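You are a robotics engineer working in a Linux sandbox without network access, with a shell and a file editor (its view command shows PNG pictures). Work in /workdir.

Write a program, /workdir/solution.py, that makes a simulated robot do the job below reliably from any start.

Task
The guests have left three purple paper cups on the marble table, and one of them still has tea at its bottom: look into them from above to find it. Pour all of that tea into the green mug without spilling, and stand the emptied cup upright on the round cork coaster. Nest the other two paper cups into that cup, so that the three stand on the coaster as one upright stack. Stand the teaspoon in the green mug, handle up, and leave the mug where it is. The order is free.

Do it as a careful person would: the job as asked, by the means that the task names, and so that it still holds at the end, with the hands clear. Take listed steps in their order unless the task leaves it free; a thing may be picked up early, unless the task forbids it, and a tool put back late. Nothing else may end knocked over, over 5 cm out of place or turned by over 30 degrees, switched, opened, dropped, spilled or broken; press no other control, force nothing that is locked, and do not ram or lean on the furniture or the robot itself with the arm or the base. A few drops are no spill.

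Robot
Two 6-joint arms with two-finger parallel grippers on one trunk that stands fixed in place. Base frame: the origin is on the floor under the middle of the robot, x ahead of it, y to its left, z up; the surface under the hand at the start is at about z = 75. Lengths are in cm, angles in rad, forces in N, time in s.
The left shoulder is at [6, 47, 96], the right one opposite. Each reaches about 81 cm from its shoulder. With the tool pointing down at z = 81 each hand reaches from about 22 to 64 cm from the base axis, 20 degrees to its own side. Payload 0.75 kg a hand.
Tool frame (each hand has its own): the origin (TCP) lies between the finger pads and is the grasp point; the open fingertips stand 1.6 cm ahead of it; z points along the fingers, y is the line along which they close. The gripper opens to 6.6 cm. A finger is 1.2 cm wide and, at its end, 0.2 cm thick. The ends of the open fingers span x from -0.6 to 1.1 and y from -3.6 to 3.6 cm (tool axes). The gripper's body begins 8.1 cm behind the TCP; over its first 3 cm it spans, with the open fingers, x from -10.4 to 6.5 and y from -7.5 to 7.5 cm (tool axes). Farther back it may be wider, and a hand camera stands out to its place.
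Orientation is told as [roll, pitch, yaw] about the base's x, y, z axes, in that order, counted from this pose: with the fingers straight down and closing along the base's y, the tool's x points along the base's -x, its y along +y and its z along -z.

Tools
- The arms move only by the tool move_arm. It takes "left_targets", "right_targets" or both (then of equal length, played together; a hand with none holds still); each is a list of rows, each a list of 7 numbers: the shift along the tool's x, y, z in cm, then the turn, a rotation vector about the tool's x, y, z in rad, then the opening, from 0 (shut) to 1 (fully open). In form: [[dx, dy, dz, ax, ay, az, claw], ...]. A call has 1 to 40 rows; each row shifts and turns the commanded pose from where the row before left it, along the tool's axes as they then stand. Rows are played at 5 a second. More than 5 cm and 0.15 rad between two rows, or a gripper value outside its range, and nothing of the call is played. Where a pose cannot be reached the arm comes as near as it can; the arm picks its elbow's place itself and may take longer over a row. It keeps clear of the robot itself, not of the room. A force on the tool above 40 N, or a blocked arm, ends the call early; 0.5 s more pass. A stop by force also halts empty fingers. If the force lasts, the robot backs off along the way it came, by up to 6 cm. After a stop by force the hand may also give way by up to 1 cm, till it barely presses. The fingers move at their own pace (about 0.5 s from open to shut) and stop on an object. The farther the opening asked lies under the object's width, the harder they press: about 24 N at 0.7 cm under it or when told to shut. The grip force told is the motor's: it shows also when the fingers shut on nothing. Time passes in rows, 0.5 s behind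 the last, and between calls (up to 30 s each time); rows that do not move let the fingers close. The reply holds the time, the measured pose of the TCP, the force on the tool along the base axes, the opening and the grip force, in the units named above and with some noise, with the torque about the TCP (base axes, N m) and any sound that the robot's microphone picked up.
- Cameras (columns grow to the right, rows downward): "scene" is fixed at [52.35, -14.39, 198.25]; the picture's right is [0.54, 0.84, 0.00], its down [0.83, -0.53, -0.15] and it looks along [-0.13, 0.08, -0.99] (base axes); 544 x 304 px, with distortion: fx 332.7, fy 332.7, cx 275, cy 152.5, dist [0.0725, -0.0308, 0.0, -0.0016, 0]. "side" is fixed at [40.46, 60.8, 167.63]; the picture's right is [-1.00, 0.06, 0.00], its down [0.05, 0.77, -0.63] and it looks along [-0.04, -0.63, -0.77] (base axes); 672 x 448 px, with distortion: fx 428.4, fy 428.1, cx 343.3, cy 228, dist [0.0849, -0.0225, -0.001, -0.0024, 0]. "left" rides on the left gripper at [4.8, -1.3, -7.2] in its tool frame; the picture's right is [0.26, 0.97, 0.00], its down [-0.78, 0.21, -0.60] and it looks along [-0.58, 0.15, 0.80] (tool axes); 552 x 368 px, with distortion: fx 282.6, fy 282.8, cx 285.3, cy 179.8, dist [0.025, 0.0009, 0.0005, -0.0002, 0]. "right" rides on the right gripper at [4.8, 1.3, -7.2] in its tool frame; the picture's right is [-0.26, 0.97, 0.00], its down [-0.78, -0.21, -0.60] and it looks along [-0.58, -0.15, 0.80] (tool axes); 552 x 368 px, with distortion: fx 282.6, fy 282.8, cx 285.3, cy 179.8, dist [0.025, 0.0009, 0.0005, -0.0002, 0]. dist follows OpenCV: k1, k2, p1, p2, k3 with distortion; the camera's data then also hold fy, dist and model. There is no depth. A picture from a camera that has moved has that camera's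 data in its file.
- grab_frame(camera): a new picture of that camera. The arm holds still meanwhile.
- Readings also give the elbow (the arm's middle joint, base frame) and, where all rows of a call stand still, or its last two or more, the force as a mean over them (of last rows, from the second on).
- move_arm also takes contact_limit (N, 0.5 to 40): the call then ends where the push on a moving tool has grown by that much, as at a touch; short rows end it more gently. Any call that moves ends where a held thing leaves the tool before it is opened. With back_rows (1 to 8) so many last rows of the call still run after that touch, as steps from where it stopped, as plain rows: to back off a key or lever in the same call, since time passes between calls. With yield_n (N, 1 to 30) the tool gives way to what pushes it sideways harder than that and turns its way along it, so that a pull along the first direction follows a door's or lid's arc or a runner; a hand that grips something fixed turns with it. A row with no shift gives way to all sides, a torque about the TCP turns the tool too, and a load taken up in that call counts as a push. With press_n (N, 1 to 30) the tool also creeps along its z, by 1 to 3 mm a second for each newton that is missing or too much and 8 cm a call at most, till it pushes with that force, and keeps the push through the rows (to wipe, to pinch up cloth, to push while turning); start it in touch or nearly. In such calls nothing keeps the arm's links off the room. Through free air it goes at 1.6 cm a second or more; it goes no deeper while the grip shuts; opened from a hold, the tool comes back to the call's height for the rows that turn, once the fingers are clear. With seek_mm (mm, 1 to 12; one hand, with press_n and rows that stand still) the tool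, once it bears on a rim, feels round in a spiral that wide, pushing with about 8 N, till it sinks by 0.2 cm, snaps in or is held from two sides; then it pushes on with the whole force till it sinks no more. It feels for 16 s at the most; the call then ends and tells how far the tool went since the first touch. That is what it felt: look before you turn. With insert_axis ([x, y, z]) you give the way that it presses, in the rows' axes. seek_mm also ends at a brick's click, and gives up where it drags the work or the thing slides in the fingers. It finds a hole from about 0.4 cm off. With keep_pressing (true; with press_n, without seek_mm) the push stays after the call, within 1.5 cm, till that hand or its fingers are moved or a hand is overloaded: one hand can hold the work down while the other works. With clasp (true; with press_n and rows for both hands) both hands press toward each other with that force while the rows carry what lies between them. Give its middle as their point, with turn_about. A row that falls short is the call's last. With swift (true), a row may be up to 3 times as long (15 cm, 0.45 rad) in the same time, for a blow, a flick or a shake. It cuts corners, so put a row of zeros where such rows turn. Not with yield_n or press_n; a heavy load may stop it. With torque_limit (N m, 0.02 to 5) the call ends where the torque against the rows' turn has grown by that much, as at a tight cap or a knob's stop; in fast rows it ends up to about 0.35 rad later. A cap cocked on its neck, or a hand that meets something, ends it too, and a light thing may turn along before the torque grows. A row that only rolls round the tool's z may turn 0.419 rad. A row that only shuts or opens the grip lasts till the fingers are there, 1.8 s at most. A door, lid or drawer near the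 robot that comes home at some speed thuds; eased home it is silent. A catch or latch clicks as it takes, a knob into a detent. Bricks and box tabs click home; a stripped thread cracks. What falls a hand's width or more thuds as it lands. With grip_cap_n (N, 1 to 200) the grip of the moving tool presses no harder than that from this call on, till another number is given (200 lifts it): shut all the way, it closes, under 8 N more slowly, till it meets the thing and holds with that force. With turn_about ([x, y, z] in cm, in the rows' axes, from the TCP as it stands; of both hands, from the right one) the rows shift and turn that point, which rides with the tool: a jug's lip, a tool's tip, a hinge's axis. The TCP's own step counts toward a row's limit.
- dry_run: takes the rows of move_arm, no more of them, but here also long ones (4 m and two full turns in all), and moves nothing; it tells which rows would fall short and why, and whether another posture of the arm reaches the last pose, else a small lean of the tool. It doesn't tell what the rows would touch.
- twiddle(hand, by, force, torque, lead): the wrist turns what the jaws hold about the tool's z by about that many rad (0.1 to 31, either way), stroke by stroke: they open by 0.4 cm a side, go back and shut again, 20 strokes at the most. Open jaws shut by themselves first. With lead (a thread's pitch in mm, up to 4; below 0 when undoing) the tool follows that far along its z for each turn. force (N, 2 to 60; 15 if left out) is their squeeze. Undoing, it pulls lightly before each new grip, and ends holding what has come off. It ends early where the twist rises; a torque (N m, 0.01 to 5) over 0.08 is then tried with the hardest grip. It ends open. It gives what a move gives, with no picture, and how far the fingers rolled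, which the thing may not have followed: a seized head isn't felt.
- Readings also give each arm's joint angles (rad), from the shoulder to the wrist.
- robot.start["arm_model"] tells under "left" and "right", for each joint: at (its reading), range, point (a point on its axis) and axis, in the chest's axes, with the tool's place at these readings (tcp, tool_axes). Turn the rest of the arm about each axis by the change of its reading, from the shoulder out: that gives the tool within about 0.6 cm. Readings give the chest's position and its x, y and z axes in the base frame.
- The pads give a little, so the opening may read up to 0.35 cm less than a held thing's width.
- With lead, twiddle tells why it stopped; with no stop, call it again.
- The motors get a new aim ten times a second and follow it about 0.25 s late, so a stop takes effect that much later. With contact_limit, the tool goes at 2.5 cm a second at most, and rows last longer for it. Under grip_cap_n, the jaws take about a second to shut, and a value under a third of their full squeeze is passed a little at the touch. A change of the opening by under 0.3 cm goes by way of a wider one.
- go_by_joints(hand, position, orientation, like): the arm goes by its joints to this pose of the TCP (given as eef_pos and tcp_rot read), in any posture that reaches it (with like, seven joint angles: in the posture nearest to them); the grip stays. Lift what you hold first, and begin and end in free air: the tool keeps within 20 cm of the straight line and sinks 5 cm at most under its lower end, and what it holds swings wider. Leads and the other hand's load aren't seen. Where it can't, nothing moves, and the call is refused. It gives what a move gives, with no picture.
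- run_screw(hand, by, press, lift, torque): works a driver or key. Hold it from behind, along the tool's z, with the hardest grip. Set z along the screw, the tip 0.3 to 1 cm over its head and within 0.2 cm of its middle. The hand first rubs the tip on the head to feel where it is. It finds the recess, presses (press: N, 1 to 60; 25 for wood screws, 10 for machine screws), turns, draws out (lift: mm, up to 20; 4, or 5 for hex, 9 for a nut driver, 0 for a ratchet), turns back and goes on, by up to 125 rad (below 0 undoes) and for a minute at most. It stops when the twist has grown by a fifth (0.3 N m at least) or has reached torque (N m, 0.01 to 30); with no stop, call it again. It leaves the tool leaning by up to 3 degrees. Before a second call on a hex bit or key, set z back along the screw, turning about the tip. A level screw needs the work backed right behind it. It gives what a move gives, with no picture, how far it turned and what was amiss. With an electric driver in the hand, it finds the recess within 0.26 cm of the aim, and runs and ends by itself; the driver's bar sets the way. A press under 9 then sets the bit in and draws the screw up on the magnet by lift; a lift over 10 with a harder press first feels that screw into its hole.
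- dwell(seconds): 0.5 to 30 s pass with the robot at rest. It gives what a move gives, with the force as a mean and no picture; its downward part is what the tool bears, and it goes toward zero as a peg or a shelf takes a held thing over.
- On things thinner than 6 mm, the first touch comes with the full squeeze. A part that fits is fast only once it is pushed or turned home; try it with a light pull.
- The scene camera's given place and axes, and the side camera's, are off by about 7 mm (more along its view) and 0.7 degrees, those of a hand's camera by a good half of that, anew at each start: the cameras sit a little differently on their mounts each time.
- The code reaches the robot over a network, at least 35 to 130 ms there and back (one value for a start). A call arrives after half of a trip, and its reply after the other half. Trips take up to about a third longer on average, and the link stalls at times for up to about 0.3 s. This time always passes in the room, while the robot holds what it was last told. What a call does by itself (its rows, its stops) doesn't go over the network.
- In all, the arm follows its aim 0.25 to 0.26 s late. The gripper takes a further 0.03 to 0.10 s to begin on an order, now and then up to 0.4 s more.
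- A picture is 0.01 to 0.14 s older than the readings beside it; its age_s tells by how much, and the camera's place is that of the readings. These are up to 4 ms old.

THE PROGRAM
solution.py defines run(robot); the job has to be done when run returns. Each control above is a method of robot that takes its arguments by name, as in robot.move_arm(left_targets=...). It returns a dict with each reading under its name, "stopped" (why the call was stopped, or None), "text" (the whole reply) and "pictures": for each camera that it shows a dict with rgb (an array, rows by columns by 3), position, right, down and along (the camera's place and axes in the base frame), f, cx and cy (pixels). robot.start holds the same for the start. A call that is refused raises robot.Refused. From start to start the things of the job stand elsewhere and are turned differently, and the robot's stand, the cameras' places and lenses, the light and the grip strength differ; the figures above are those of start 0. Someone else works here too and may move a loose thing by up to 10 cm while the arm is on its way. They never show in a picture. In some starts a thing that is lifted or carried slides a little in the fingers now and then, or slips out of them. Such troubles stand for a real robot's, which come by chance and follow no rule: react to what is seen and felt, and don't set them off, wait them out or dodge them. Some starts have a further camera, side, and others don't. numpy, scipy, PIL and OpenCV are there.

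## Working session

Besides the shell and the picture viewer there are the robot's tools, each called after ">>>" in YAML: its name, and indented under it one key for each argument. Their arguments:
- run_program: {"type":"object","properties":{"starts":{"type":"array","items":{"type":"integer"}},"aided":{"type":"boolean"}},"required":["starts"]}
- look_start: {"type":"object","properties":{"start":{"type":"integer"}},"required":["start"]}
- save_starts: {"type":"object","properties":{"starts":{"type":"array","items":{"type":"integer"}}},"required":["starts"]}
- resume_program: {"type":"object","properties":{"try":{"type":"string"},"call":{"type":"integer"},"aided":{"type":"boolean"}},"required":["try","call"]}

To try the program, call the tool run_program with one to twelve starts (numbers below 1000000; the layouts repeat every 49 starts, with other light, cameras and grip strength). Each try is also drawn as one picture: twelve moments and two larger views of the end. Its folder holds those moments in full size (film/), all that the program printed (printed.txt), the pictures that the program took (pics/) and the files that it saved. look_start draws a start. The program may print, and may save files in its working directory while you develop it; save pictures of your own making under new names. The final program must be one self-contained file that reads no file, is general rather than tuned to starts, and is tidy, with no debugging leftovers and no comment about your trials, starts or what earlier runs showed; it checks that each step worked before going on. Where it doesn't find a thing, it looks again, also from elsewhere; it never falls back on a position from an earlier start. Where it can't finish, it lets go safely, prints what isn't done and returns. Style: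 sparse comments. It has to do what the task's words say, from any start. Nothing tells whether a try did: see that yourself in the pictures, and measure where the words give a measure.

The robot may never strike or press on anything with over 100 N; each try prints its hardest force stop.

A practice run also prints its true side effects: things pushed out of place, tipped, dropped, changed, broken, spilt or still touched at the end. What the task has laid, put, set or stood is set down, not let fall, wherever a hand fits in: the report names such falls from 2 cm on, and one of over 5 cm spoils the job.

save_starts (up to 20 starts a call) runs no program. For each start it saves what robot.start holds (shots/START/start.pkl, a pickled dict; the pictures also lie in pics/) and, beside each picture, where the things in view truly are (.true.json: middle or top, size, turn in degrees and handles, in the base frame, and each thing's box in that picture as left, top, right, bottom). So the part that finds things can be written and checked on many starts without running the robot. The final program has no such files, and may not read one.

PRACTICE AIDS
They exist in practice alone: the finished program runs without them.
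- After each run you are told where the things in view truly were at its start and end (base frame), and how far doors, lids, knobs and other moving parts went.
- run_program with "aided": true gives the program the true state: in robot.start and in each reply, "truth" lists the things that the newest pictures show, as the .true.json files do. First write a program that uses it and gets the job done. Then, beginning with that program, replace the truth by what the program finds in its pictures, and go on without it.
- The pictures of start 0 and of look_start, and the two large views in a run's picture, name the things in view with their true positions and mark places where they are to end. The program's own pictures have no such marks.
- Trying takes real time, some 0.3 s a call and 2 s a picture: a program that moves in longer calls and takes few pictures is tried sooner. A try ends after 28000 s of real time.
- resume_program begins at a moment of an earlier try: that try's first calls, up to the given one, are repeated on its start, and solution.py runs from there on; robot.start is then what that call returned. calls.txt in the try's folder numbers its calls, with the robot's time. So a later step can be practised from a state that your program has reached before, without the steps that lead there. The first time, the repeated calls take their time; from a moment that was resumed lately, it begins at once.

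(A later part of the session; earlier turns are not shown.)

```bash
cd /workdir && cat src/1_geometry.py src/2_vision.py
```

```text
"""Pour the tea into the mug, nest the paper cups on the coaster, stand the spoon in the mug.

Lengths are in cm, angles in rad and poses are 4x4 matrices. The arms and the cameras are
calibrated against each other on the round edges of the cups, the mug and the coaster.
"""
from collections import namedtuple
from contextlib import suppress
from copy import copy
from functools import cache
from itertools import product

import cv2
import numpy as np
from scipy.ndimage import map_coordinates, maximum_filter1d
from scipy.spatial import Delaunay
from scipy.spatial.transform import Rotation

X, Y, Z = 0, 1, 2
UP = np.array([0.0, 0.0, 1.0])
TABLE = 75.0
WORK_AREA = np.array([[20.0, -68.0], [80.0, 72.0]])
PLATFORM_FRONT, PLATFORM_TOP = 19.7, 83.5

Ring = namedtuple("Ring", "radius bead height")
RINGS = {"cup": Ring(4.46, 0.19, 15.31), "mug": Ring(3.74, 0.1, 9.4), "coaster": Ring(4.8, 0.27, 0.33)}
CUP_HEIGHT, CUP_FOOT, CUP_TAPER, BAND_HEIGHT, NESTED_HEIGHT = 15.5, 2.88, 0.1, 13.04, 1.3
MUG_HEIGHT, MUG_RADIUS, MUG_HANDLE_REACH = 9.5, 3.9, 7.7
COASTER_HEIGHT = 0.6

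SIDE = {"left": -1, "right": 1}
UPPER_ARM, ELBOW_OFFSET, FOREARM, WRIST_TO_TCP = 30.0, 6.0, 30.0, 19.97
JOINT_MIN = np.array([-1.9, -1.3, 0.45, -2.9, 0.25, -2.93])
JOINT_MAX = np.array([1.9, 1.15, 2.7, 2.9, 2.08, 2.93])
FULL_OPENING, FINGERTIP, PAD_MIDDLE = 6.6, 1.6, 0.25


class Setback(Exception):
    """A step did not work out; it may be tried again after a fresh look."""


# ---------------------------------------------------------------- geometry

def turn(axis, angle):
    angle = np.asarray(angle, float)
    i, j = (axis + 1) % 3, (axis + 2) % 3
    pose = np.zeros(angle.shape + (4, 4)) + np.eye(4)
    pose[..., i, i] = pose[..., j, j] = np.cos(angle)
    pose[..., j, i] = np.sin(angle)
    pose[..., i, j] = -pose[..., j, i]
    return pose


def vector(*parts):
    return np.stack(np.broadcast_arrays(*parts), -1).astype(float)


def at(point):
    pose = np.zeros(np.shape(point)[:-1] + (4, 4)) + np.eye(4)
    pose[..., :3, 3] = point
    return pose


def shift(x, y, z):
    return at(vector(x, y, z))


def nudge(step):
    """Poses from shifts and rotation vectors."""
    pose = at(step[..., :3])
    turns = Rotation.from_rotvec(np.array(step[..., 3:]).reshape(-1, 3))
    pose[..., :3, :3] = turns.as_matrix().reshape(step.shape[:-1] + (3, 3))
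    return pose


def rotation_vector(pose):
    turns = Rotation.from_matrix(np.array(pose[..., :3, :3]).reshape(-1, 3, 3))
    return turns.as_rotvec().reshape(pose.shape[:-2] + (3,))


def heading_of(pose):
    """The part of a pose's turn that is about the upright."""
    return np.arctan2(pose[Y, X] - pose[X, Y], pose[X, X] + pose[Y, Y])


def raised(pose, height):
    return shift(0, 0, height) @ pose


def origin(pose):
    return pose[..., :3, 3]


def apply(pose, points):
    return points @ np.swapaxes(pose[..., :3, :3], -1, -2) + pose[..., None, :3, 3]


def inverse(pose):
    return np.linalg.inv(pose)


def length(v):
    return np.linalg.norm(v, axis=-1)


def unit(v):
    return v / (length(v)[..., None] + 1e-9)


def around(count):
    return np.arange(count) * 2 * np.pi / count


def circle(radius, z, count=16):
    return vector(radius * np.cos(around(count)), radius * np.sin(around(count)), z)


def grid(*axes):
    return np.stack(np.meshgrid(*axes, indexing="ij"), -1).reshape(-1, len(axes)).astype(float)


def span(reach, step):
    count = int(reach / step)
    return np.arange(-count, count + 1) * step


def apart(pose, other, points):
    """How far a thing's points lie apart, at most, in two poses."""
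    return length(apply(pose, points) - apply(other, points)).max()


def glide(start, goal, steps=12):
    share = np.linspace(0, 1, steps + 1)[:, None]
    poses = start @ nudge(share * np.r_[0, 0, 0, rotation_vector(inverse(start) @ goal)])
    poses[:, :3, 3] = origin(start) + share * (origin(goal) - origin(start))
    return poses


def midway(pose, other):
    return glide(pose, other, 2)[1]


def cheapest(costs, most=None):
    """Indices of the finite costs, lowest first."""
    return np.argsort(costs)[:np.isfinite(costs).sum()][:most]


def cup_radius(z):
    return CUP_FOOT + CUP_TAPER * z


def cup_grip(hand, lean, depth):
    """The cup's pose in the tool's axes when its wall is pinched; it hangs where the hand's camera sees it."""
    slant = np.maximum(0.157 - 0.04 * depth, CUP_TAPER)  # the rolled rim props a shallow pinch off the wall
    wall = shift(0.15 * depth - cup_radius(CUP_HEIGHT), 0, CUP_HEIGHT - depth) @ turn(Y, -slant)
    return inverse(wall @ turn(Z, SIDE[hand] * np.pi / 2) @ turn(Y, np.pi - lean) @ shift(-PAD_MIDDLE, 0, 0))


def shoulder(hand):
    return np.array([6.0, -47.0 * SIDE[hand], 96.0])


def links(hand, q):
    """Poses of the upper arm, the forearm and the tool."""
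    s = SIDE[hand]
    upper = at(shoulder(hand)) @ turn(Z, s * q[..., 0]) @ turn(Y, q[..., 1])
    fore = upper @ shift(ELBOW_OFFSET, 0, UPPER_ARM) @ turn(Y, q[..., 2])
    wrist = turn(Z, s * q[..., 3]) @ turn(Y, q[..., 4]) @ turn(Z, s * q[..., 5])
    return upper, fore, fore @ shift(0, 0, FOREARM) @ wrist @ shift(0, 0, WRIST_TO_TCP)


def tool_pose(hand, q):
    return links(hand, q)[2]


def joints_for(hand, pose):
    """Joint angles for tool poses; beyond reach the elbow comes out under its limit."""
    s = SIDE[hand]
    wrist = origin(pose) - WRIST_TO_TCP * pose[..., :3, Z] - shoulder(hand)
    upper, skew = np.hypot(ELBOW_OFFSET, UPPER_ARM), np.arctan2(ELBOW_OFFSET, UPPER_ARM)
    heading = np.arctan2(wrist[..., Y], wrist[..., X])
    bend = np.arccos(np.clip((length(wrist) ** 2 - upper ** 2 - FOREARM ** 2) / (2 * upper * FOREARM), -1, 1))
    pitch = (np.arctan2(length(wrist[..., :2]), wrist[..., Z])
             - np.arctan2(FOREARM * np.sin(bend), upper + FOREARM * np.cos(bend)))
    rest = turn(Y, -pitch - bend) @ turn(Z, -heading) @ pose
    return vector(s * heading, pitch - skew, bend + skew, s * np.arctan2(rest[..., 1, 2], rest[..., 0, 2]),
                  np.arccos(np.clip(rest[..., 2, 2], -1, 1)), s * np.arctan2(rest[..., 2, 1], -rest[..., 2, 0]))


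# ---------------------------------------------------------------- vision

Fit = namedtuple("Fit", "pose covariance seen support")
Line = namedtuple("Line", "points normals channel taps weights bloom")
EDGE_BLOOM = 0.22
CHANNELS = {
    "light": lambda r, g, b: (r + g) / 2,
    "warm": lambda r, g, b: 200 * (r - b) / (r + b + 30),
    "green": lambda r, g, b: 200 * (g - np.maximum(r, b)) / (g + 30),
    "tea": lambda r, g, b: (r + 1) * (b + 1) / (g + 1) ** 2,
    "red": lambda r, g, b: (r + 1) / (g + 1),
    "glare": lambda r, g, b: cv2.dilate(g, np.ones((9, 9), np.uint8)),
}


def camera_pose(picture):
    u, _, vt = np.linalg.svd(np.array([picture["right"], picture["down"], picture["along"]], float).T)
    pose = at(np.asarray(picture["position"], float))
    pose[:3, :3] = u @ vt
    return pose


def sample(image, pixels):
    return map_coordinates(image, [pixels[..., 1], pixels[..., 0]], order=1, mode="nearest")


class View:
    """A picture, where it was taken from, and which parts of it are known to be blocked."""

    def __init__(self, camera, picture):
        self.camera = camera
        self.rgb = np.asarray(picture["rgb"], np.float32)
        self.told_pose = self.pose = camera_pose(picture)
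        self.focal = np.array([picture["f"], picture.get("fy", picture["f"])], float)
        self.centre = np.array([picture["cx"], picture["cy"]], float)
        self.distortion = picture.get("dist", np.zeros(5))
        self.blocked = np.zeros(self.rgb.shape[:2], np.uint8)
        self.channels = {}

    @property
    def eye(self):
        return origin(self.pose)

    def channel(self, name, blur=0.7):
        key = name, round(blur, 1)
        if key not in self.channels:
            self.channels[key] = CHANNELS[name](*cv2.split(cv2.GaussianBlur(self.rgb, (0, 0), key[1])))
        return self.channels[key]

    def depth(self, points):
        return (points - self.eye) @ self.pose[:3, Z]

    def pixels_per_cm(self, points):
        return self.focal[0] / np.maximum(self.depth(points), 5.0)

    def project(self, points):
        local = (points - self.eye) @ self.pose[:3, :3]
        x, y = (local[..., i] / np.maximum(local[..., Z], 0.3) for i in (X, Y))
        k1, k2, p1, p2, k3 = self.distortion
        r2 = np.minimum(x * x + y * y, 2.0)
        gain = 1 + r2 * (k1 + r2 * (k2 + r2 * k3)) + 2 * (p1 * y + p2 * x) * (r2 < 2)
        return vector(x * gain + p2 * r2, y * gain + p1 * r2) * self.focal + self.centre

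    def shows(self, points):
        u, v = np.moveaxis(np.rint(self.project(points)).astype(int), -1, 0)
        rows, columns = self.blocked.shape
        inside = (u > 2) & (u < columns - 3) & (v > 2) & (v < rows - 3) & (self.depth(points) > 1)
        return inside & (self.blocked[v * inside, u * inside] == 0)

    def block(self, corners):
        corners = corners[self.depth(corners) > 0.3]
        if len(corners) > 2:
            cv2.fillConvexPoly(self.blocked, cv2.convexHull(np.rint(self.project(corners)).astype(np.int32)), 1)

    def block_balls(self, centres, radii):
        for centre, radius in zip(centres, radii):
            self.block(centre + circle(radius, 0, 8) @ self.pose[:3, :3].T)

    def without(self, bodies):
        """The same view with these bodies blocked too."""
        view = copy(self)
        view.blocked = self.blocked.copy()
        for corners in bodies:
            view.block(corners)
        return view

    def values(self, name, points, blur=0.7):
        return sample(self.channel(name, blur), self.project(points[self.shows(points)]))


def ring_edge(view, kind, poses, count):
    """The outer edge of a round thing's ring, at poses of its foot."""
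    ring = RINGS[kind]
    eye = apply(inverse(poses), view.eye[None])
    points = circle(ring.radius, ring.height, count)
    out = unit(np.cross(points - eye, np.cross(UP, circle(1, 0, count)))) * np.sign(eye[..., 2:] - ring.height)
    normals = unit((out @ np.swapaxes(poses[..., :3, :3], -1, -2) @ view.pose[:3, :3])[..., :2])
    return Line(apply(poses, points + ring.bead * out), normals, "warm" if kind == "coaster" else "light",
                np.ones(normals.shape) * [-1, 1], np.array([1, -1]), EDGE_BLOOM)


def gold_band(view, poses, count):
    """The middle of the double stripe round a cup, where it faces the camera."""
    eye = apply(inverse(poses), view.eye[None])
    under_rim = cup_radius(BAND_HEIGHT) + 0.25 * np.maximum(eye[..., Z] - BAND_HEIGHT, 0)
    half = np.arccos(np.minimum(under_rim / length(eye[..., :2]), 0.99))
    angle = np.arctan2(eye[..., Y], eye[..., X]) + half * np.linspace(-0.75, 0.75, count)
    points, above, beside = (apply(poses, vector(cup_radius(z) * np.cos(a), cup_radius(z) * np.sin(a), z))
                             for a, z in ((angle, BAND_HEIGHT), (angle, BAND_HEIGHT + 0.19), (angle + 0.01, BAND_HEIGHT)))
    normals = unit(view.project(beside) - view.project(points))[..., ::-1] * [1, -1]
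    stripe = ((view.project(above) - view.project(points)) * normals).sum(-1, keepdims=True)
    return Line(points, normals, "warm", stripe * [-3, -1, 1, 3], np.array([-0.5, 0.5, 0.5, -0.5]), 0.0)


def line_levels(view, line, width, blur):
    pixels = view.project(line.points)[..., None, :] + line.normals[..., None, :] * line.taps[..., None] * width
    return sample(view.channel(line.channel, blur), pixels)


def score_poses(view, kind, poses):
    count = 24
    edge = ring_edge(view, kind, poses, count)
    blur = float(np.clip(np.round(0.25 * np.median(view.pixels_per_cm(edge.points))), 0.8, 6))
    shown = view.shows(edge.points)
    contrast = np.clip(line_levels(view, edge, 1.3 * blur, blur) @ edge.weights, -25, 25) * shown
    return contrast.sum(-1) / np.sqrt(count * np.maximum(shown.sum(-1), count / 3))


def trace_line(view, line, reach):
    """How far each point misses the picture's line, how it moves with the probes, and how plain the line is."""
    pixels, normal, scale = view.project(line.points), line.normals[0], view.pixels_per_cm(line.points[0])
    offsets = np.maximum(reach * scale, 2.0)[:, None] * np.linspace(-1, 1, 33)
    across = offsets[:, :, None, None] + line.taps[0][:, None, :, None]
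    image = view.channel(line.channel, 0.7 if scale.mean() < 12 else 1.2)
    levels = sample(image, pixels[0][:, None, None] + normal[:, None, None] * across)
    response = levels @ line.weights
    peaks = np.where(response == maximum_filter1d(response, 5), response, 0)
    best = np.argmax(peaks / (np.abs(levels[..., -1]) + 30) * (1 - 0.3 * np.linspace(-1, 1, 33) ** 2), 1)[:, None]
    miss, strength = (np.take_along_axis(a, best, 1)[:, 0] for a in (offsets - line.bloom, response))
    return miss, ((pixels[1:] - pixels[0]) * normal).sum(-1).T, strength, scale, view.shows(line.points[0])


def refine(view, kind, pose, slack, pinch=None):
    """Pull an outline onto the picture. The slack is about its ring's centre, or about a held cup's pinch."""
    pivot = shift(0, 0, RINGS[kind].height) if pinch is None else at(pinch)
    probes = np.vstack([np.zeros(6), np.diag([0.01] * 3 + [0.001] * 3)])
    prior = np.diag(1 / np.square(slack))
    step = np.zeros(6)
    for reach in (0.8, 0.6, 0.4, 0.3, 0.2, 0.2) if pinch is None else (0.4, 0.3, 0.2, 0.2, 0.15):
        poses = pose @ pivot @ nudge(step + probes) @ inverse(pivot)
        lines = [ring_edge(view, kind, poses, 96)] + ([] if pinch is None else [gold_band(view, poses, 16)])
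        miss, motion, strength, scale, shown = map(np.concatenate, zip(*(trace_line(view, line, reach) for line in lines)))
        jacobian, usable, tolerance = motion / probes.sum(0), shown & (strength > 6), np.maximum(0.8, 0.08 * scale)
        change = np.zeros(6)
        for _ in range(5):
            weight = usable / (1 + ((miss - jacobian @ change) / (3 * reach * tolerance)) ** 2)
            information = jacobian.T * weight @ jacobian + prior
            change = np.linalg.solve(information, jacobian.T @ (weight * miss) - prior @ step)
        step = step + change
    agreeing = usable & (np.abs(miss - jacobian @ change) < tolerance)
    parts = [np.s_[:96], np.s_[96:]][:len(lines)]
    return Fit(pose @ pivot @ nudge(step) @ inverse(pivot), np.linalg.inv(information), shown[:96].mean(),
               np.mean([agreeing[part].sum() / max(shown[part].sum(), 6) for part in parts]))


def looks_like(view, kind, pose):
    ring = RINGS[kind]

    def level(name, points, share=50):
        values = view.values(name, apply(pose, points))
        return np.percentile(values, share) if len(values) > 5 else np.nan

    warm_as_cork = 35 if view.camera in SIDE else np.median(view.channel("warm")) + 31
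    inside = np.vstack([circle(f * ring.radius, ring.height, 32) for f in (0.6, 0.75, 0.9)])
    if kind == "coaster":
        return level("warm", inside, 25) > warm_as_cork and level("light", inside, 15) > 45
    rim = circle(ring.radius - 0.1, ring.height, 48)
    lamp_reflection = view.camera not in SIDE and level("light", inside, 25) > 225
    if lamp_reflection or not (level("warm", rim) < warm_as_cork and level("light", rim, 70) > 65):
        return False
    if kind == "mug":
        body = np.vstack([circle(r, z, 96) for r, z in ((4, 2), (4, 5), (5, 8), (6, 8))])
        return level("green", body, 98.5) > 25
    return True


def find_ring(view, kind, foot, reach, rise=0.0, avoid=(), most=1):
    """Fits of upright things with their foot within `reach` sideways and `rise` in height of a point."""
    across = span(reach, 0.45 if reach < 20 else 0.7)
    feet = foot + grid(across, across, span(rise, 1.2))
    feet = feet[length(feet[:, :2] - foot[:2]) <= reach]
    feet = feet[((feet[:, :2] > WORK_AREA[0] - rise) & (feet[:, :2] < WORK_AREA[1] + rise)).all(1)]
    for other in avoid:
        feet = feet[length(feet[:, :2] - other[:2]) > 6]
    feet = feet[view.shows(feet[:, None] + circle(RINGS[kind].radius, RINGS[kind].height, 12)).mean(1) > 0.25]
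    if not len(feet):
        return []
    scores = score_poses(view, kind, at(feet))
    slack = (3, 3, 3, 0.15, 0.15, 1e-3) if view.camera in SIDE else (3, 3, 3, 0.03, 0.03, 1e-3)
    fits = []
    for _ in range(2 * most + (2 if reach < 20 else 8)):
        best = np.argmax(scores)
        if scores[best] < 6 or len(fits) == most:
            break
        fit = refine(view, kind, at(feet[best]), slack)
        found = origin(fit.pose)
        height_doubt = rise + 0.8 + 4e-4 * length(found - view.eye) * abs(view.eye[Z] - found[Z])
        good = (fit.seen > 0.3 and fit.support > 0.85 - 0.2 * fit.seen and abs(found[Z] - foot[Z]) < height_doubt
                and fit.pose[Z, Z] > 0.97 and all(length((found - other)[:2]) > 6 for other in avoid)
                and looks_like(view, kind, fit.pose))
        if good:
            fits.append(fit)
        scores[length(feet[:, :2] - feet[best, :2]) < (7 if good else 1.5)] = 0
    return fits


def held_cup_scores(view, poses, blur):
    """How plainly the rim and the band both show, at each pose."""
    score = 1.0
    for line, width in ((ring_edge(view, "cup", poses, 48), 1.3 * blur), (gold_band(view, poses, 12), 1.0)):
        levels = line_levels(view, line, width, blur)
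        contrast = np.clip(levels @ line.weights / (np.abs(levels[..., -1]) + 30), 0, 3)
        shown = view.shows(line.points)
        score = score * (np.sqrt(contrast) * shown).sum(-1) / np.maximum(shown.sum(-1), 7)
    return score


def find_held_cup(view, tool, expected):
    """The pose in the tool's axes of the cup between the fingers, or None if there is none."""
    lean, depth, sideways = grid(np.arange(-0.3, 0.95, 0.04), np.arange(-1.0, 2.6, 0.12), [-0.2, 0, 0.2]).T
    grips = cup_grip(view.camera, lean, depth) @ shift(0, sideways, 0)
    fits = [refine(view, "cup", tool @ grip, (0.08, 0.15, 0.4, 0.06, 0.012, 1e-3), origin(inverse(grip)))
            for grip in [expected, *grips[np.argsort(-held_cup_scores(view, tool @ grips, 2.0))[:5]]]]
    fit = max(fits, key=lambda fit: held_cup_scores(view, fit.pose, 1.2) * fit.support ** 2)
    pinch = origin(inverse(fit.pose) @ tool @ shift(PAD_MIDDLE, 0, 0))
    if fit.support < 0.7 or pinch[Z] > CUP_HEIGHT + FINGERTIP:
        return None
    return inverse(tool) @ fit.pose @ turn(Z, np.arctan2(-pinch[Y], -pinch[X]))


def seen_through_mouth(view, kind, foot, radius, height):
    """Points of a level disc in a vessel, as far as the wall does not hide them."""
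    mouth = RINGS[kind]
    points = foot + grid(span(radius, 0.15), span(radius, 0.15), [height])
    through = points + (view.eye - points) * ((mouth.height - height) / (view.eye[Z] - points[:, 2:]))
    return points[(length((points - foot)[:, :2]) < radius) & (length((through - foot)[:, :2]) < mouth.radius - 0.7)]


def shows_tea(view, kind, foot):
    """Whether a vessel's floor has the tint of tea against its wall; None if too little of it is seen."""
    floor = view.values("tea", seen_through_mouth(view, kind, foot, 2.1, 1.5), 2.0)
    wall = view.values("tea", foot + circle(RINGS[kind].radius - 0.5, RINGS[kind].height), 2.0)
    return bool(np.median(floor) > 1.25 * np.median(wall)) if len(floor) > 200 and len(wall) else None


def shows_handle_in_tea(view, mug_foot):
    """Whether something grey, other than a lamp's reflection, cuts into the tea in the mug."""
    tea = seen_through_mouth(view, "mug", mug_foot, 2.7, 3.5)
    grey = (view.values("red", tea) < 1.3) & (view.values("light", tea) > 25) & (view.values("glare", tea) < 170)
    return bool(grey.sum() > 22)
```

```bash
cd /workdir && cat src/3_spoon.py src/4_survey.py src/5_motion.py
```

```text
# ---------------------------------------------------------------- seeing the spoon

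Spoon = namedtuple("Spoon", "pose score")
Outline = namedtuple("Outline", "points normals heights")
Levels = namedtuple("Levels", "darkest lightest glint light")
SPOON_BOWL_AT, SPOON_END = 4.75, 7.0


def bowl_outline():
    """One side of the lying spoon's bowl, as complex numbers; x runs from the handle to the bowl."""
    rim = np.exp(1j * np.linspace(0.3, 2.6, 12))
    normals = rim.real / 2.25 + 1j * rim.imag / 1.42
    return Outline(SPOON_BOWL_AT + 2.25 * rim.real + 1.42j * rim.imag, normals / np.abs(normals), np.full(12, 1.05))


def handle_outline(along):
    return Outline(along + 1j * np.interp(along, [-6, 2], [0.4, 0.18]), 1j, np.interp(along, [-5, 2], [0.25, 1.2]))


BOWL, HANDLE, PAST_HANDLE = bowl_outline(), handle_outline(np.linspace(-6.8, 1.8, 12)), handle_outline(np.linspace(-9, -7.6, 4))
HANDLE_END = Outline(-6.9 + 1j * np.linspace(0, 0.2, 3), -1, np.full(3, 0.25))
SPOON_POINTS = np.vstack([vector(part.points.real, side * part.points.imag, part.heights)[::3]
                          for part in (BOWL, HANDLE) for side in (1, -1)])


def disc(size):
    return cv2.getStructuringElement(cv2.MORPH_ELLIPSE, (size, size))


def lattice(reach_x, reach_y, step):
    return (span(reach_x, step)[:, None] + 1j * span(reach_y, step)).reshape(-1, 1)


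def mean_of_seen(values, least):
    return np.nansum(values, -1) / np.maximum(np.isfinite(values).sum(-1), least)


class SpoonFinder:
    """Looks on the table for a dark, glinting bowl and a handle that stand out from calm marble on both sides."""

    CELL, HEIGHT = 0.1, TABLE + 1.0

    def __init__(self, view, near=None, reach=25.0):
        low, high = WORK_AREA if near is None else (near[:2] - reach, near[:2] + reach)
        self.low, self.eye = complex(*low), view.eye
        ys, xs = (np.arange(low[i], high[i], self.CELL) for i in (Y, X))
        cells = vector(xs[None], ys[:, None], self.HEIGHT)
        self.places = xs[None] + 1j * ys[:, None]
        self.shown = np.pad((view.shows(cells) & (unit(view.eye - cells)[..., Z] > 0.25))[1:-1, 1:-1], 1)
        light = np.log(sample(view.channel("light", 0.5), view.project(cells)) + 15)
        self.darkest = cv2.erode(light, disc(5))
        self.glints = cv2.dilate(cv2.morphologyEx(light, cv2.MORPH_TOPHAT, disc(15)), disc(9))
        self.layers = np.where(self.shown, [self.darkest, cv2.dilate(light, disc(5)), self.glints, light], np.nan)

    def levels(self, part, outwards, places, headings):
        """The levels along an outline, each shaped (pose, side, point)."""
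        eye = complex(*self.eye[:2])
        parallax = (self.eye[Z] - self.HEIGHT) / (self.eye[Z] - TABLE - part.heights)
        points = part.points + outwards * part.normals
        points = places[:, None, None] + headings[:, None, None] * np.array([points, points.conj()])
        spots = (eye + (points - eye) * parallax - self.low) / self.CELL
        rows, columns = (np.clip(np.rint(index).astype(int), 0, count - 1)
                         for index, count in zip((spots.imag, spots.real), self.shown.shape))
        return Levels(*self.layers[:, rows, columns])

    def prominence(self, part, *poses):
        """How far the levels inside an outline stand out from the range beside it, from 0 to 1."""
        inside, beside = (self.levels(part, outwards, *poses) for outwards in (-0.25, 0.65))
        low, high = beside.darkest.min(1, keepdims=True), beside.lightest.max(1, keepdims=True)
        contrast = np.maximum(low - inside.darkest, 0) + np.maximum(inside.lightest - high, 0)
        return contrast / (contrast + high - low + 0.08)

    def handle_scores(self, *poses):
        handle, past = (self.prominence(part, *poses).max(1) for part in (HANDLE, PAST_HANDLE))
        stretches = mean_of_seen(handle.reshape(-1, 3, 4), 2)
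        return np.sqrt(stretches).mean(1) ** 2 * (1 - 0.6 * mean_of_seen(past, 2))

    def spoon_scores(self, *poses):
        core, beside = (self.levels(BOWL, outwards, *poses) for outwards in (-0.8, 0.65))
        dark, glint = (np.nan_to_num(np.clip(level / 0.25, 0, 1)).mean((1, 2))
                       for level in (beside.darkest - core.darkest, core.glint))
        outline = mean_of_seen(self.prominence(BOWL, *poses).min(1), 12)
        return np.sqrt(outline * dark * glint * self.handle_scores(*poses))

    def edge_scores(self, *poses):
        """How much more the light changes across the outline than just outside it."""
        light = [np.concatenate([self.levels(part, outwards, *poses).light for part in (BOWL, HANDLE, HANDLE_END)], -1)
                 for outwards in (-0.13, 0.13, 0.39)]
        across, outside = np.minimum(np.abs(np.diff(light, axis=0)), 0.4)
        return np.nansum(across - outside, (1, 2))

    @staticmethod
    def best(scores_of, pose, offsets, turns):
        """The best spoon among a pose's offsets and turns, which are complex numbers in its own axes."""
        heading = complex(*pose[:2, X])
        places, headings = np.broadcast_arrays(complex(*pose[:2, 3]) + heading * offsets, heading * turns)
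        scores = scores_of(places.ravel(), headings.ravel())
        place, heading = places.flat[np.argmax(scores)], headings.flat[np.argmax(scores)]
        return Spoon(shift(place.real, place.imag, TABLE) @ turn(Z, np.angle(heading)), scores.max())

    def likely_bowls(self, count):
        dark = cv2.morphologyEx(self.darkest, cv2.MORPH_BLACKHAT, np.ones((45, 45), np.uint8))
        blob = np.prod([cv2.GaussianBlur(self.shown * np.minimum(level, 0.5), (0, 0), 8) for level in (dark, self.glints)], 0)
        peaks = blob == cv2.dilate(blob, disc(9))
        return self.places[peaks][np.argsort(-blob[peaks])[:count]]

    def spoons(self):
        """Likely spoons, each at a place of its own, best first."""
        found, turns = [], np.exp(1j * around(120))
        for bowl in self.likely_bowls(30):
            pose = shift(bowl.real, bowl.imag, TABLE)
            pose = self.best(self.spoon_scores, pose, lattice(0.8, 0.8, 0.4) - turns * SPOON_BOWL_AT, turns).pose
            found.append(self.best(self.spoon_scores, pose, lattice(0.5, 0.5, 0.1), np.exp(1j * span(0.06, 0.015))))
        found.sort(key=lambda spoon: -spoon.score)
        return [spoon for i, spoon in enumerate(found)
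                if all(length(origin(spoon.pose) - origin(better.pose)) > 5 for better in found[:i])]

    def fitted(self, pose, lengthwise):
        return self.best(self.edge_scores, pose, lattice(lengthwise, 1.0, 0.1), np.exp(1j * span(0.1, 0.015)))


# ---------------------------------------------------------------- calibration

Sighting = namedtuple("Sighting", "joints mark seen whitening")


class Survey:
    """Joint offsets, camera mounts and ring positions that together explain all sightings best."""

    def __init__(self, start):
        self.values, self.expected, self.doubt = np.zeros(0), np.zeros(0), np.zeros(0)
        self.covariance = np.zeros((0, 0))
        self.mounts, self.mount_error, self.joint_error, self.sightings = {}, {}, {}, {}
        for hand in SIDE:
            self.joint_error[hand] = self.add_unknowns(
                np.zeros(10), np.radians([1.6, 0.8, 0.9, 3.0, 2.2, 1.8, 0.4, 0.4, 0.5, 0.5]))
        for camera, picture in start["pictures"].items():
            self.mounts[camera] = camera_pose(picture)
            doubt = [0.6, 0.6, 1.0] + [0.01] * 3
            if camera in SIDE:
                self.mounts[camera] = inverse(read_pose(start, camera)) @ self.mounts[camera]
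                doubt = [0.27] * 3 + [0.005] * 3
            self.mount_error[camera] = self.add_unknowns(np.zeros(6), doubt)
            self.sightings[camera] = []

    def add_unknowns(self, expected, doubt):
        old = len(self.values)
        self.values, self.expected = np.r_[self.values, expected], np.r_[self.expected, expected]
        self.doubt = np.r_[self.doubt, doubt]
        covariance = np.diag(self.doubt ** 2)
        covariance[:old, :old] = self.covariance
        self.covariance = covariance
        return np.arange(old, len(self.values))

    def add_mark(self, point, doubt, height_doubt):
        return self.add_unknowns(point, [doubt, doubt, height_doubt])

    def joint_offsets(self, hand, q, values=None):
        """True joint angles less the read ones: a zero error and a sag under gravity."""
        error = (self.values if values is None else values)[..., self.joint_error[hand]]
        fore = q[..., 1] + q[..., 2]
        levers = vector(0, np.sin(q[..., 1]), np.sin(fore + q[..., 4] * np.cos(q[..., 3])) / 2,
                        np.sin(fore) * np.sin(q[..., 3]) * np.sin(q[..., 4]),
                        np.sin(fore) * np.cos(q[..., 3]) * np.cos(q[..., 4]) + np.cos(fore) * np.sin(q[..., 4]), 0)
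        return error[..., :6] + levers * error[..., [6, 6, 7, 8, 9, 9]]

    def joints_of(self, view):
        if view.camera not in SIDE:
            return np.zeros(6)
        return joints_for(view.camera, view.told_pose @ inverse(self.mounts[view.camera]))

    def camera_at(self, camera, q, values):
        pose = self.mounts[camera] @ nudge(values[..., self.mount_error[camera]])
        return tool_pose(camera, q + self.joint_offsets(camera, q, values)) @ pose if camera in SIDE else pose

    def correct(self, view):
        view.pose = self.camera_at(view.camera, self.joints_of(view), self.values)

    def predict(self, camera, q, marks):
        """Ring centres and the upright direction in the camera's axes, with their derivatives."""
        used = np.unique(np.r_[self.mount_error[camera], self.joint_error.get(camera, marks[0]), marks.ravel()])
        values = (self.values + 1e-5 * np.vstack([0 * self.values, np.eye(len(self.values))[used]]))
        poses = self.camera_at(camera, q, values[:, None])
        centres = np.einsum("...i,...ij->...j", values[:, marks] - origin(poses), poses[..., :3, :3])
        seen = np.concatenate(np.broadcast_arrays(centres, poses[..., Z, :3]), -1)
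        jacobian = np.zeros(seen.shape[1:] + self.values.shape)
        jacobian[..., used] = np.moveaxis(seen[1:] - seen[0], 0, -1) / 1e-5
        return seen[0], jacobian

    def forecast(self, view, mark):
        seen, jacobian = self.predict(view.camera, self.joints_of(view)[None], mark[None])
        return seen[0, :3], jacobian[0, :3] @ self.covariance @ jacobian[0, :3].T

    @staticmethod
    def measurement(view, kind, fit):
        ring = inverse(view.pose) @ fit.pose @ shift(0, 0, RINGS[kind].height)
        centre, distance = origin(ring), length(origin(ring))
        spread = np.zeros((6, 6))
        spread[:3, :3], spread[3:, 3], spread[3:, 4] = ring[:3, :3], -ring[:3, Y], ring[:3, X]
        across = 0.06 + 0.001 * distance if view.camera in SIDE else 0.1
        covariance = spread @ fit.covariance @ spread.T
        covariance += np.diag([across ** 2] * 3 + [0.02 ** 2 if view.camera in SIDE else 1] * 3)
        covariance[:3, :3] += np.outer(centre, centre) * (0.003 + 2.5e-4 * distance) ** 2
        return np.r_[centre, ring[:3, Z]], covariance

    def surprise(self, view, kind, fit, mark):
        """How many standard deviations a fit lies from its mark."""
        (expected, doubt), (seen, noise) = self.forecast(view, mark), self.measurement(view, kind, fit)
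        miss = seen[:3] - expected
        return np.sqrt(miss @ np.linalg.solve(doubt + noise[:3, :3], miss))

    def add_sighting(self, view, kind, fit, mark):
        seen, covariance = self.measurement(view, kind, fit)
        whitening = np.linalg.inv(np.linalg.cholesky(covariance))
        self.sightings[view.camera].append(Sighting(self.joints_of(view), mark, seen, whitening))
        self.adjust(trusted=view.camera)
        self.adjust()
        self.correct(view)

    def forget(self, camera):
        self.sightings[camera] = []
        self.adjust()

    def adjust(self, trusted=None):
        """One robust Gauss-Newton step; the newest sighting of the trusted camera gets full weight."""
        information = np.diag(self.doubt ** -2.0)
        pull = information @ (self.expected - self.values)
        for camera, sightings in self.sightings.items():
            if not sightings:
                continue
            q, marks, seen, whitening = map(np.array, zip(*sightings))
            predicted, jacobian = self.predict(camera, q, marks)
            miss = (whitening @ (seen - predicted)[..., None])[..., 0]
            weight = 1 / np.sqrt(1 + (miss ** 2).sum(1) / 16)
            if camera == trusted:
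                weight[-1] = 1
            rows = (weight[:, None, None] * whitening @ jacobian).reshape(-1, len(self.values))
            information += rows.T @ rows
            pull += rows.T @ (weight[:, None] * miss).ravel()
        self.covariance = np.linalg.inv(information)
        self.values = self.values + self.covariance @ pull


def read_pose(reply, hand):
    roll, pitch, yaw = reply[hand + "_tcp_rot"]
    return at(np.array(reply[hand + "_eef_pos"])) @ turn(Z, yaw) @ turn(Y, pitch) @ turn(X, roll) @ turn(Y, np.pi)


# ---------------------------------------------------------------- motion

Obstacle = namedtuple("Obstacle", "xy radius top")
HAND_BALLS = np.array([[x, y, -11.2, 3.3] for x in (-1.8, 3.3) for y in (-4.8, 0, 4.8)]
                      + [[-7.3, 0, -11.4, 3.6], [4.8, 0, -7.7, 2.6], [0, 0, -16, 3.8], [0, 0, -20, 4.0]])
FINGER_BALLS = np.array([[0.2, 0.1, 0.9, 0.8], [0, 0.6, -1.2, 1.3], [0, 1.2, -3.5, 2.0], [0, 1.6, -6, 2.8]])
FINGER_SHAPES = (np.vstack([grid([-0.9, 1.0], [-0.25, 0.5], [1.8]), grid([-1.9, 2.0], [-0.2, 2.3], [-3.5])]),
                 np.vstack([grid([-2.4, 1.9], [-0.2, 2.7], [-3.3]), grid([-2.4, 2.8], [-0.1, 2.6], [-4.6, -6.8])]))
JOINT_FRICTION = np.radians([0.08, 0.65, 0.28, 0.1, 0.15, 0.2])


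def strain(q):
    """How awkward postures are: near a limit, singular or stretched; infinite where they cannot be taken."""
    room = np.minimum(q - JOINT_MIN, JOINT_MAX - q)
    cost = (np.maximum(1 - room / [0.3, 0.3, 0.5, 0.4, 0.4, 0.25], 0) ** 2).sum(-1)
    cost = cost + 4 * np.maximum(1.1 - q[..., 2], 0) ** 2
    camera_to_forearm = 11.5 * np.sin(q[..., 4]) - 9 * np.cos(q[..., 4]) * np.cos(q[..., 5])
    return np.where((room > 0).all(-1) & ((q[..., 4] < 1.6) | (camera_to_forearm > 8.6)), cost, np.inf)


def path_strain(q):
    smooth = np.abs(np.diff(q, axis=-2)).max((-1, -2), initial=0) < 0.9
    return np.where(smooth, strain(q).max(-1), np.inf)


def arm_balls(hand, q, opening):
    """Centres and radii of balls that cover an arm; the first eight are the fingers."""
    upper, fore, tool = links(hand, q)
    finger = FINGER_BALLS + [0, opening / 2, 0, 0]
    parts = ((tool, np.vstack([finger, finger * [1, -1, 1, 1], HAND_BALLS])),
             (fore, grid([0], [0], [0, 6, 12, 18, 24], [4.0])), (upper, grid([0], [0], [-8, 0, 10, 20, 30], [5.0])))
    return (np.concatenate([apply(pose, balls[:, :3]) for pose, balls in parts], -2),
            np.concatenate([balls[:, 3] for _, balls in parts]))


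def gap(points, obstacles):
    """Distance of points from the robot's platform and from upright cylinders."""
    def to_corner(sideways, upwards):
        return np.where(np.minimum(sideways, upwards) > 0, np.hypot(sideways, upwards), np.maximum(sideways, upwards))

    distance = to_corner(points[..., X] - PLATFORM_FRONT, points[..., Z] - PLATFORM_TOP)
    for xy, radius, top in obstacles:
        sideways = np.hypot(points[..., X] - xy[X], points[..., Y] - xy[Y]) - radius
        distance = np.minimum(distance, to_corner(sideways, points[..., Z] - top))
    return distance


def polyline(corners, steps):
    """Points along (..., corner, axis), `steps` for each leg."""
    share = np.arange(steps)[:, None] / steps
    legs = corners[..., :-1, None, :] + share * np.diff(corners, axis=-2)[..., None, :]
    return np.concatenate([legs.reshape(corners.shape[:-2] + (-1, corners.shape[-1])), corners[..., -1:, :]], -2)


class Arm:
    """Moves one arm along paths of true joint angles, making up for its sag and friction."""

    def __init__(self, robot, readings, survey, hand):
        self.robot, self.readings, self.survey, self.hand = robot, readings, survey, hand
        self.commanded = read_pose(readings, hand)
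        self.asked_opening = self.opening
        self.load = None
        self.aim, self.droop, self.heading = self.read_joints, np.zeros(6), np.zeros(6)

    @property
    def read_joints(self):
        return joints_for(self.hand, read_pose(self.readings, self.hand))

    @property
    def joints(self):
        q = self.read_joints
        return q + self.survey.joint_offsets(self.hand, q)

    @property
    def pose(self):
        return tool_pose(self.hand, self.joints)

    @property
    def aimed_pose(self):
        return tool_pose(self.hand, self.aim + self.survey.joint_offsets(self.hand, self.aim))

    @property
    def opening(self):
        return self.readings[self.hand + "_opening"]

    @property
    def grip_force(self):
        return self.readings[self.hand + "_gripper_force"]

    @property
    def upward_push(self):
        return self.readings[self.hand + "_ft_force"][Z]

    def play(self, poses, openings):
        steps = inverse(np.concatenate([self.commanded[None], poses[:-1]])) @ poses
        claws = np.clip(np.broadcast_to(openings, len(poses)) / FULL_OPENING, 0, 1)
        rows = {self.hand + "_targets": np.c_[origin(steps), rotation_vector(steps), claws].tolist()}
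        try:
            self.readings.update(self.robot.move_arm(**rows))
        except self.robot.Refused as refusal:
            raise Setback(f"a move was refused: {refusal}")
        self.commanded, self.asked_opening = poses[-1], claws[-1] * FULL_OPENING
        reached = read_pose(self.readings, self.hand)
        miss = inverse(self.commanded) @ reached
        short = "out of reach" in self.readings["text"] or length(origin(miss)) > 6 or length(rotation_vector(miss)) > 0.2
        if self.readings["stopped"] or short:
            self.commanded, self.aim, self.droop = reached, self.read_joints, self.droop / 2
            raise Setback(f"the {self.hand} arm stopped early: {self.readings['stopped'] or 'it fell short'}")

    def follow(self, path, speed=18.0, spin=0.6, opening=None):
        """Go along a path from the last aim on, easing in and out; speeds are in cm/s and rad/s."""
        if path is None:
            raise Setback(f"the {self.hand} arm finds no clear way")
        path = np.vstack([self.aim, path - self.survey.joint_offsets(self.hand, path)])
        poses = tool_pose(self.hand, path)
        steps = inverse(poses[:-1]) @ poses[1:]
        seconds = np.max([length(origin(steps)) / speed, length(rotation_vector(steps)) / spin,
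                          np.abs(np.diff(path, axis=0)).max(1) / np.clip(path[1:, 2] - 0.5, 0.2, 0.9)], 0)
        clock = np.r_[0, np.cumsum(5 * seconds + 1e-6)]
        calls = int(np.ceil(clock[-1] / 36))
        rows = int(np.ceil(clock[-1] / calls)) + 2
        pace = np.minimum(np.minimum(np.arange(rows), np.arange(rows)[::-1]) + 1, 3)
        for call in range(calls):
            times = (call + np.cumsum(pace) / pace.sum()) * clock[-1] / calls
            commands = []
            for q in np.array([np.interp(times, clock, joint) for joint in path.T]).T:
                self.heading = np.clip(self.heading + (q - self.aim) / 0.002, -1, 1)
                self.aim = q
                commands.append(q - self.droop + JOINT_FRICTION * self.heading)
            self.play(tool_pose(self.hand, np.array(commands)), self.asked_opening if opening is None else opening)

    def settle(self, goal, within=0.2, point=(0, 0, 0), corrections=6):
        """Correct the aim till a point that rides with the tool is where the goal has it, or the tool is borne up."""
        probes = np.array([point, (0, 0, 0)], float)
        for _ in range(corrections):
            misses = apply(self.pose, probes) - apply(goal, probes)
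            if length(misses).max() < within or (self.upward_push > 13 and misses[0, Z] > 0):
                return
            self.droop = np.clip(self.droop + self.read_joints - self.aim, -0.06, 0.06)
            self.aim = self.read_joints
            self.follow(joints_for(self.hand, goal)[None], speed=4)

    def move_straight(self, goal, speed=6.0, spin=0.4, opening=None):
        path = joints_for(self.hand, glide(self.aimed_pose, goal))
        if np.abs(np.diff(path, axis=0)).max() > 0.9 or (path < JOINT_MIN - 0.15).any() or (path > JOINT_MAX + 0.12).any():
            raise Setback(f"the {self.hand} arm cannot go straight to its goal")
        self.follow(path[1:], speed, spin, opening)

    def rise(self, height):
        """Go straight up, if the arm can."""
        goal = raised(self.pose, height)
        with suppress(Setback):
            self.move_straight(goal, 3)
            self.settle(goal, 1.2)

    def feel_down(self, height):
        """Sink till the tool is borne up at about this height, then stop pressing, or the fingers would wedge."""
        while self.pose[Z, 3] > height - 0.8:
            z, push = self.pose[Z, 3], self.upward_push
            self.move_straight(raised(self.aimed_pose, -0.2), 2)
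            held_up = z - self.pose[Z, 3] < 0.1 and self.upward_push > push + 2
            if self.upward_push > (20 if z > height + 0.8 else 9 if held_up else 13):
                break
        for pose in raised(self.commanded, np.arange(0.15, 1.3, 0.12)):
            self.play(pose[None], self.asked_opening)
            if self.upward_push < 4:
                break
        self.aim = self.read_joints

    def move_fingers(self, *openings):
        self.play(np.tile(self.commanded, (len(openings), 1, 1)), openings)

    def open(self, opening):
        self.move_fingers(*np.linspace(self.opening, opening, 8)[1:], opening, opening)

    def shut(self):
        """The last step is a long one, since a small step onto a thing leaves the grip weak."""
        self.move_fingers(*np.linspace(self.opening, 1.4, 5)[1:], 1.4, 0.0, 0.0, 0.0)
        if self.grip_force < 10:
            raise Setback(f"the {self.hand} hand's grip is too weak")


class Planner:
    """Finds paths on which one arm and its load keep clear of the obstacles and of the other arm."""

    def __init__(self, hand, load, opening, other, obstacles):
        self.hand, self.load, self.opening, self.obstacles = hand, load, opening, obstacles
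        centres, radii = arm_balls(other.hand, other.joints, other.opening)
        self.other_centres, self.other_radii = centres[::2], radii[::2] + 3
        self.random = np.random.default_rng(0)

    def clearance(self, q):
        """The least gap in each posture."""
        centres, radii = arm_balls(self.hand, q, self.opening)
        least = (np.minimum(gap(centres, self.obstacles), centres[..., Z] - TABLE + 1.5) - radii)[..., :-5].min(-1)
        to_other = length(centres[..., ::2, None, :] - self.other_centres) - self.other_radii - radii[::2, None]
        to_own_base = length(centres[..., :18, :2] - shoulder(self.hand)[:2]) - radii[:18] - 9
        least = np.min([least, to_other.min((-1, -2)), to_own_base.min(-1)], 0)
        if self.load is not None:
            points = apply(tool_pose(self.hand, q), self.load)
            least = np.minimum(least, np.minimum(gap(points, self.obstacles), points[..., Z] - TABLE + 1.5).min(-1))
        return least

    def cost(self, q, need=0.8):
        """Cost of paths shaped (path, step, joint); infinite where one is blocked or out of reach."""
        cost = path_strain(q)
        good = np.isfinite(cost)
        if good.any():
            room = self.clearance(q[good]).min(-1)
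            cost[good] += np.where(room > need, np.maximum(1 - room / 4, 0) ** 2 * 2, np.inf)
        return cost

    def detours(self, start, goal, count, spread, lift):
        """Paths of three legs that stray more and more from the straight one."""
        offsets = (self.random.normal(size=(count, 2, len(start))) * spread + lift) * np.linspace(0, 1.5, count)[:, None, None]
        shares = np.sort(np.clip(self.random.uniform(-0.3, 1.3, (count, 2, 1)), 0, 1), axis=1)
        corners = np.zeros((count, 4, 1)) + [start, start, start, goal]
        corners[:, 1:3] += shares * (goal - start) + offsets
        return polyline(corners, 18)

    def first_clear(self, paths, effort):
        """The path of least effort that keeps its distance, except close to its ends; None if there is none."""
        ends = np.minimum(self.clearance(paths[0, [0, -1]]), 3.5) - 0.4
        steps = length(np.diff(origin(tool_pose(self.hand, paths)), axis=1)) + 5 * length(np.diff(paths, axis=1))
        gone = np.c_[np.zeros(len(paths)), np.cumsum(steps, 1)]
        need = np.minimum(np.minimum(ends[0] + 0.15 * gone, ends[1] + 0.15 * (gone[:, -1:] - gone)), 2.6)
        order = cheapest(effort)
        for batch in np.array_split(order, len(order) // 20 + 1):
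            clear = batch[(self.clearance(paths[batch]) > need[batch]).all(1)] if len(batch) else batch
            if len(clear):
                return paths[clear[0], 1:]
        return None

    def free_path(self, start, goal):
        """A path between postures."""
        paths = self.detours(start, goal, 400, [0.3, 0.3, 0.3, 0.4, 0.3, 0.3], [0, -0.4, -0.1, 0, 0, 0])
        inside = np.isfinite(strain(paths)) | (np.abs(paths - start).max(-1) < 0.3)
        effort = length(np.diff(paths, axis=1) * [2, 2, 2, 1, 1, 0.5]).sum(1)
        if self.load is not None:
            effort += length(np.diff(origin(tool_pose(self.hand, paths)), axis=1)).sum(1) / 4
        return self.first_clear(paths, np.where(inside.all(1), effort, np.inf))

    def steady_path(self, start, goal):
        """A path between tool poses on which the load tilts no more than at the path's ends."""
        wrist = shift(0, 0, -WRIST_TO_TCP)
        start, goal = start @ wrist, goal @ wrist
        change = at(-origin(goal)) @ goal @ inverse(start) @ at(origin(start))
        yaw = heading_of(change)
        tilt = np.r_[0, 0, 0, rotation_vector(turn(Z, -yaw) @ change)]
        states = self.detours(np.r_[origin(start), 0, 0], np.r_[origin(goal), 1, 1], 900, [8, 8, 7, 0.3, 0.4], [0, 0, 7, 0, 0])
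        yaws = np.where(np.arange(900) % 3, yaw, yaw - np.sign(yaw) * 2 * np.pi)[:, None] * states[..., 3]
        poses = (at(states[..., :3]) @ turn(Z, yaws) @ nudge(tilt * np.clip(states[..., 4:], 0, 1))
                 @ at(-origin(start)) @ start @ inverse(wrist))
        paths = joints_for(self.hand, poses)
        travel = length(np.diff(origin(poses), axis=1)) + 5 * np.abs(np.diff(yaws))
        sideways = length(np.diff(origin(poses)[..., :2], axis=1))
        height = np.maximum(poses[:, 1:, Z, 3] - poses[:, :1, Z, 3], 0) + 10 * length(tilt) * states[:, 1:, 4]
        eased = np.where(np.abs(paths - paths[:, :1]) < 0.05, np.clip(paths, JOINT_MIN + 0.01, JOINT_MAX - 0.01), paths)
        return self.first_clear(paths, (travel + 0.04 * sideways * height).sum(1) / 20 + path_strain(eased))
```

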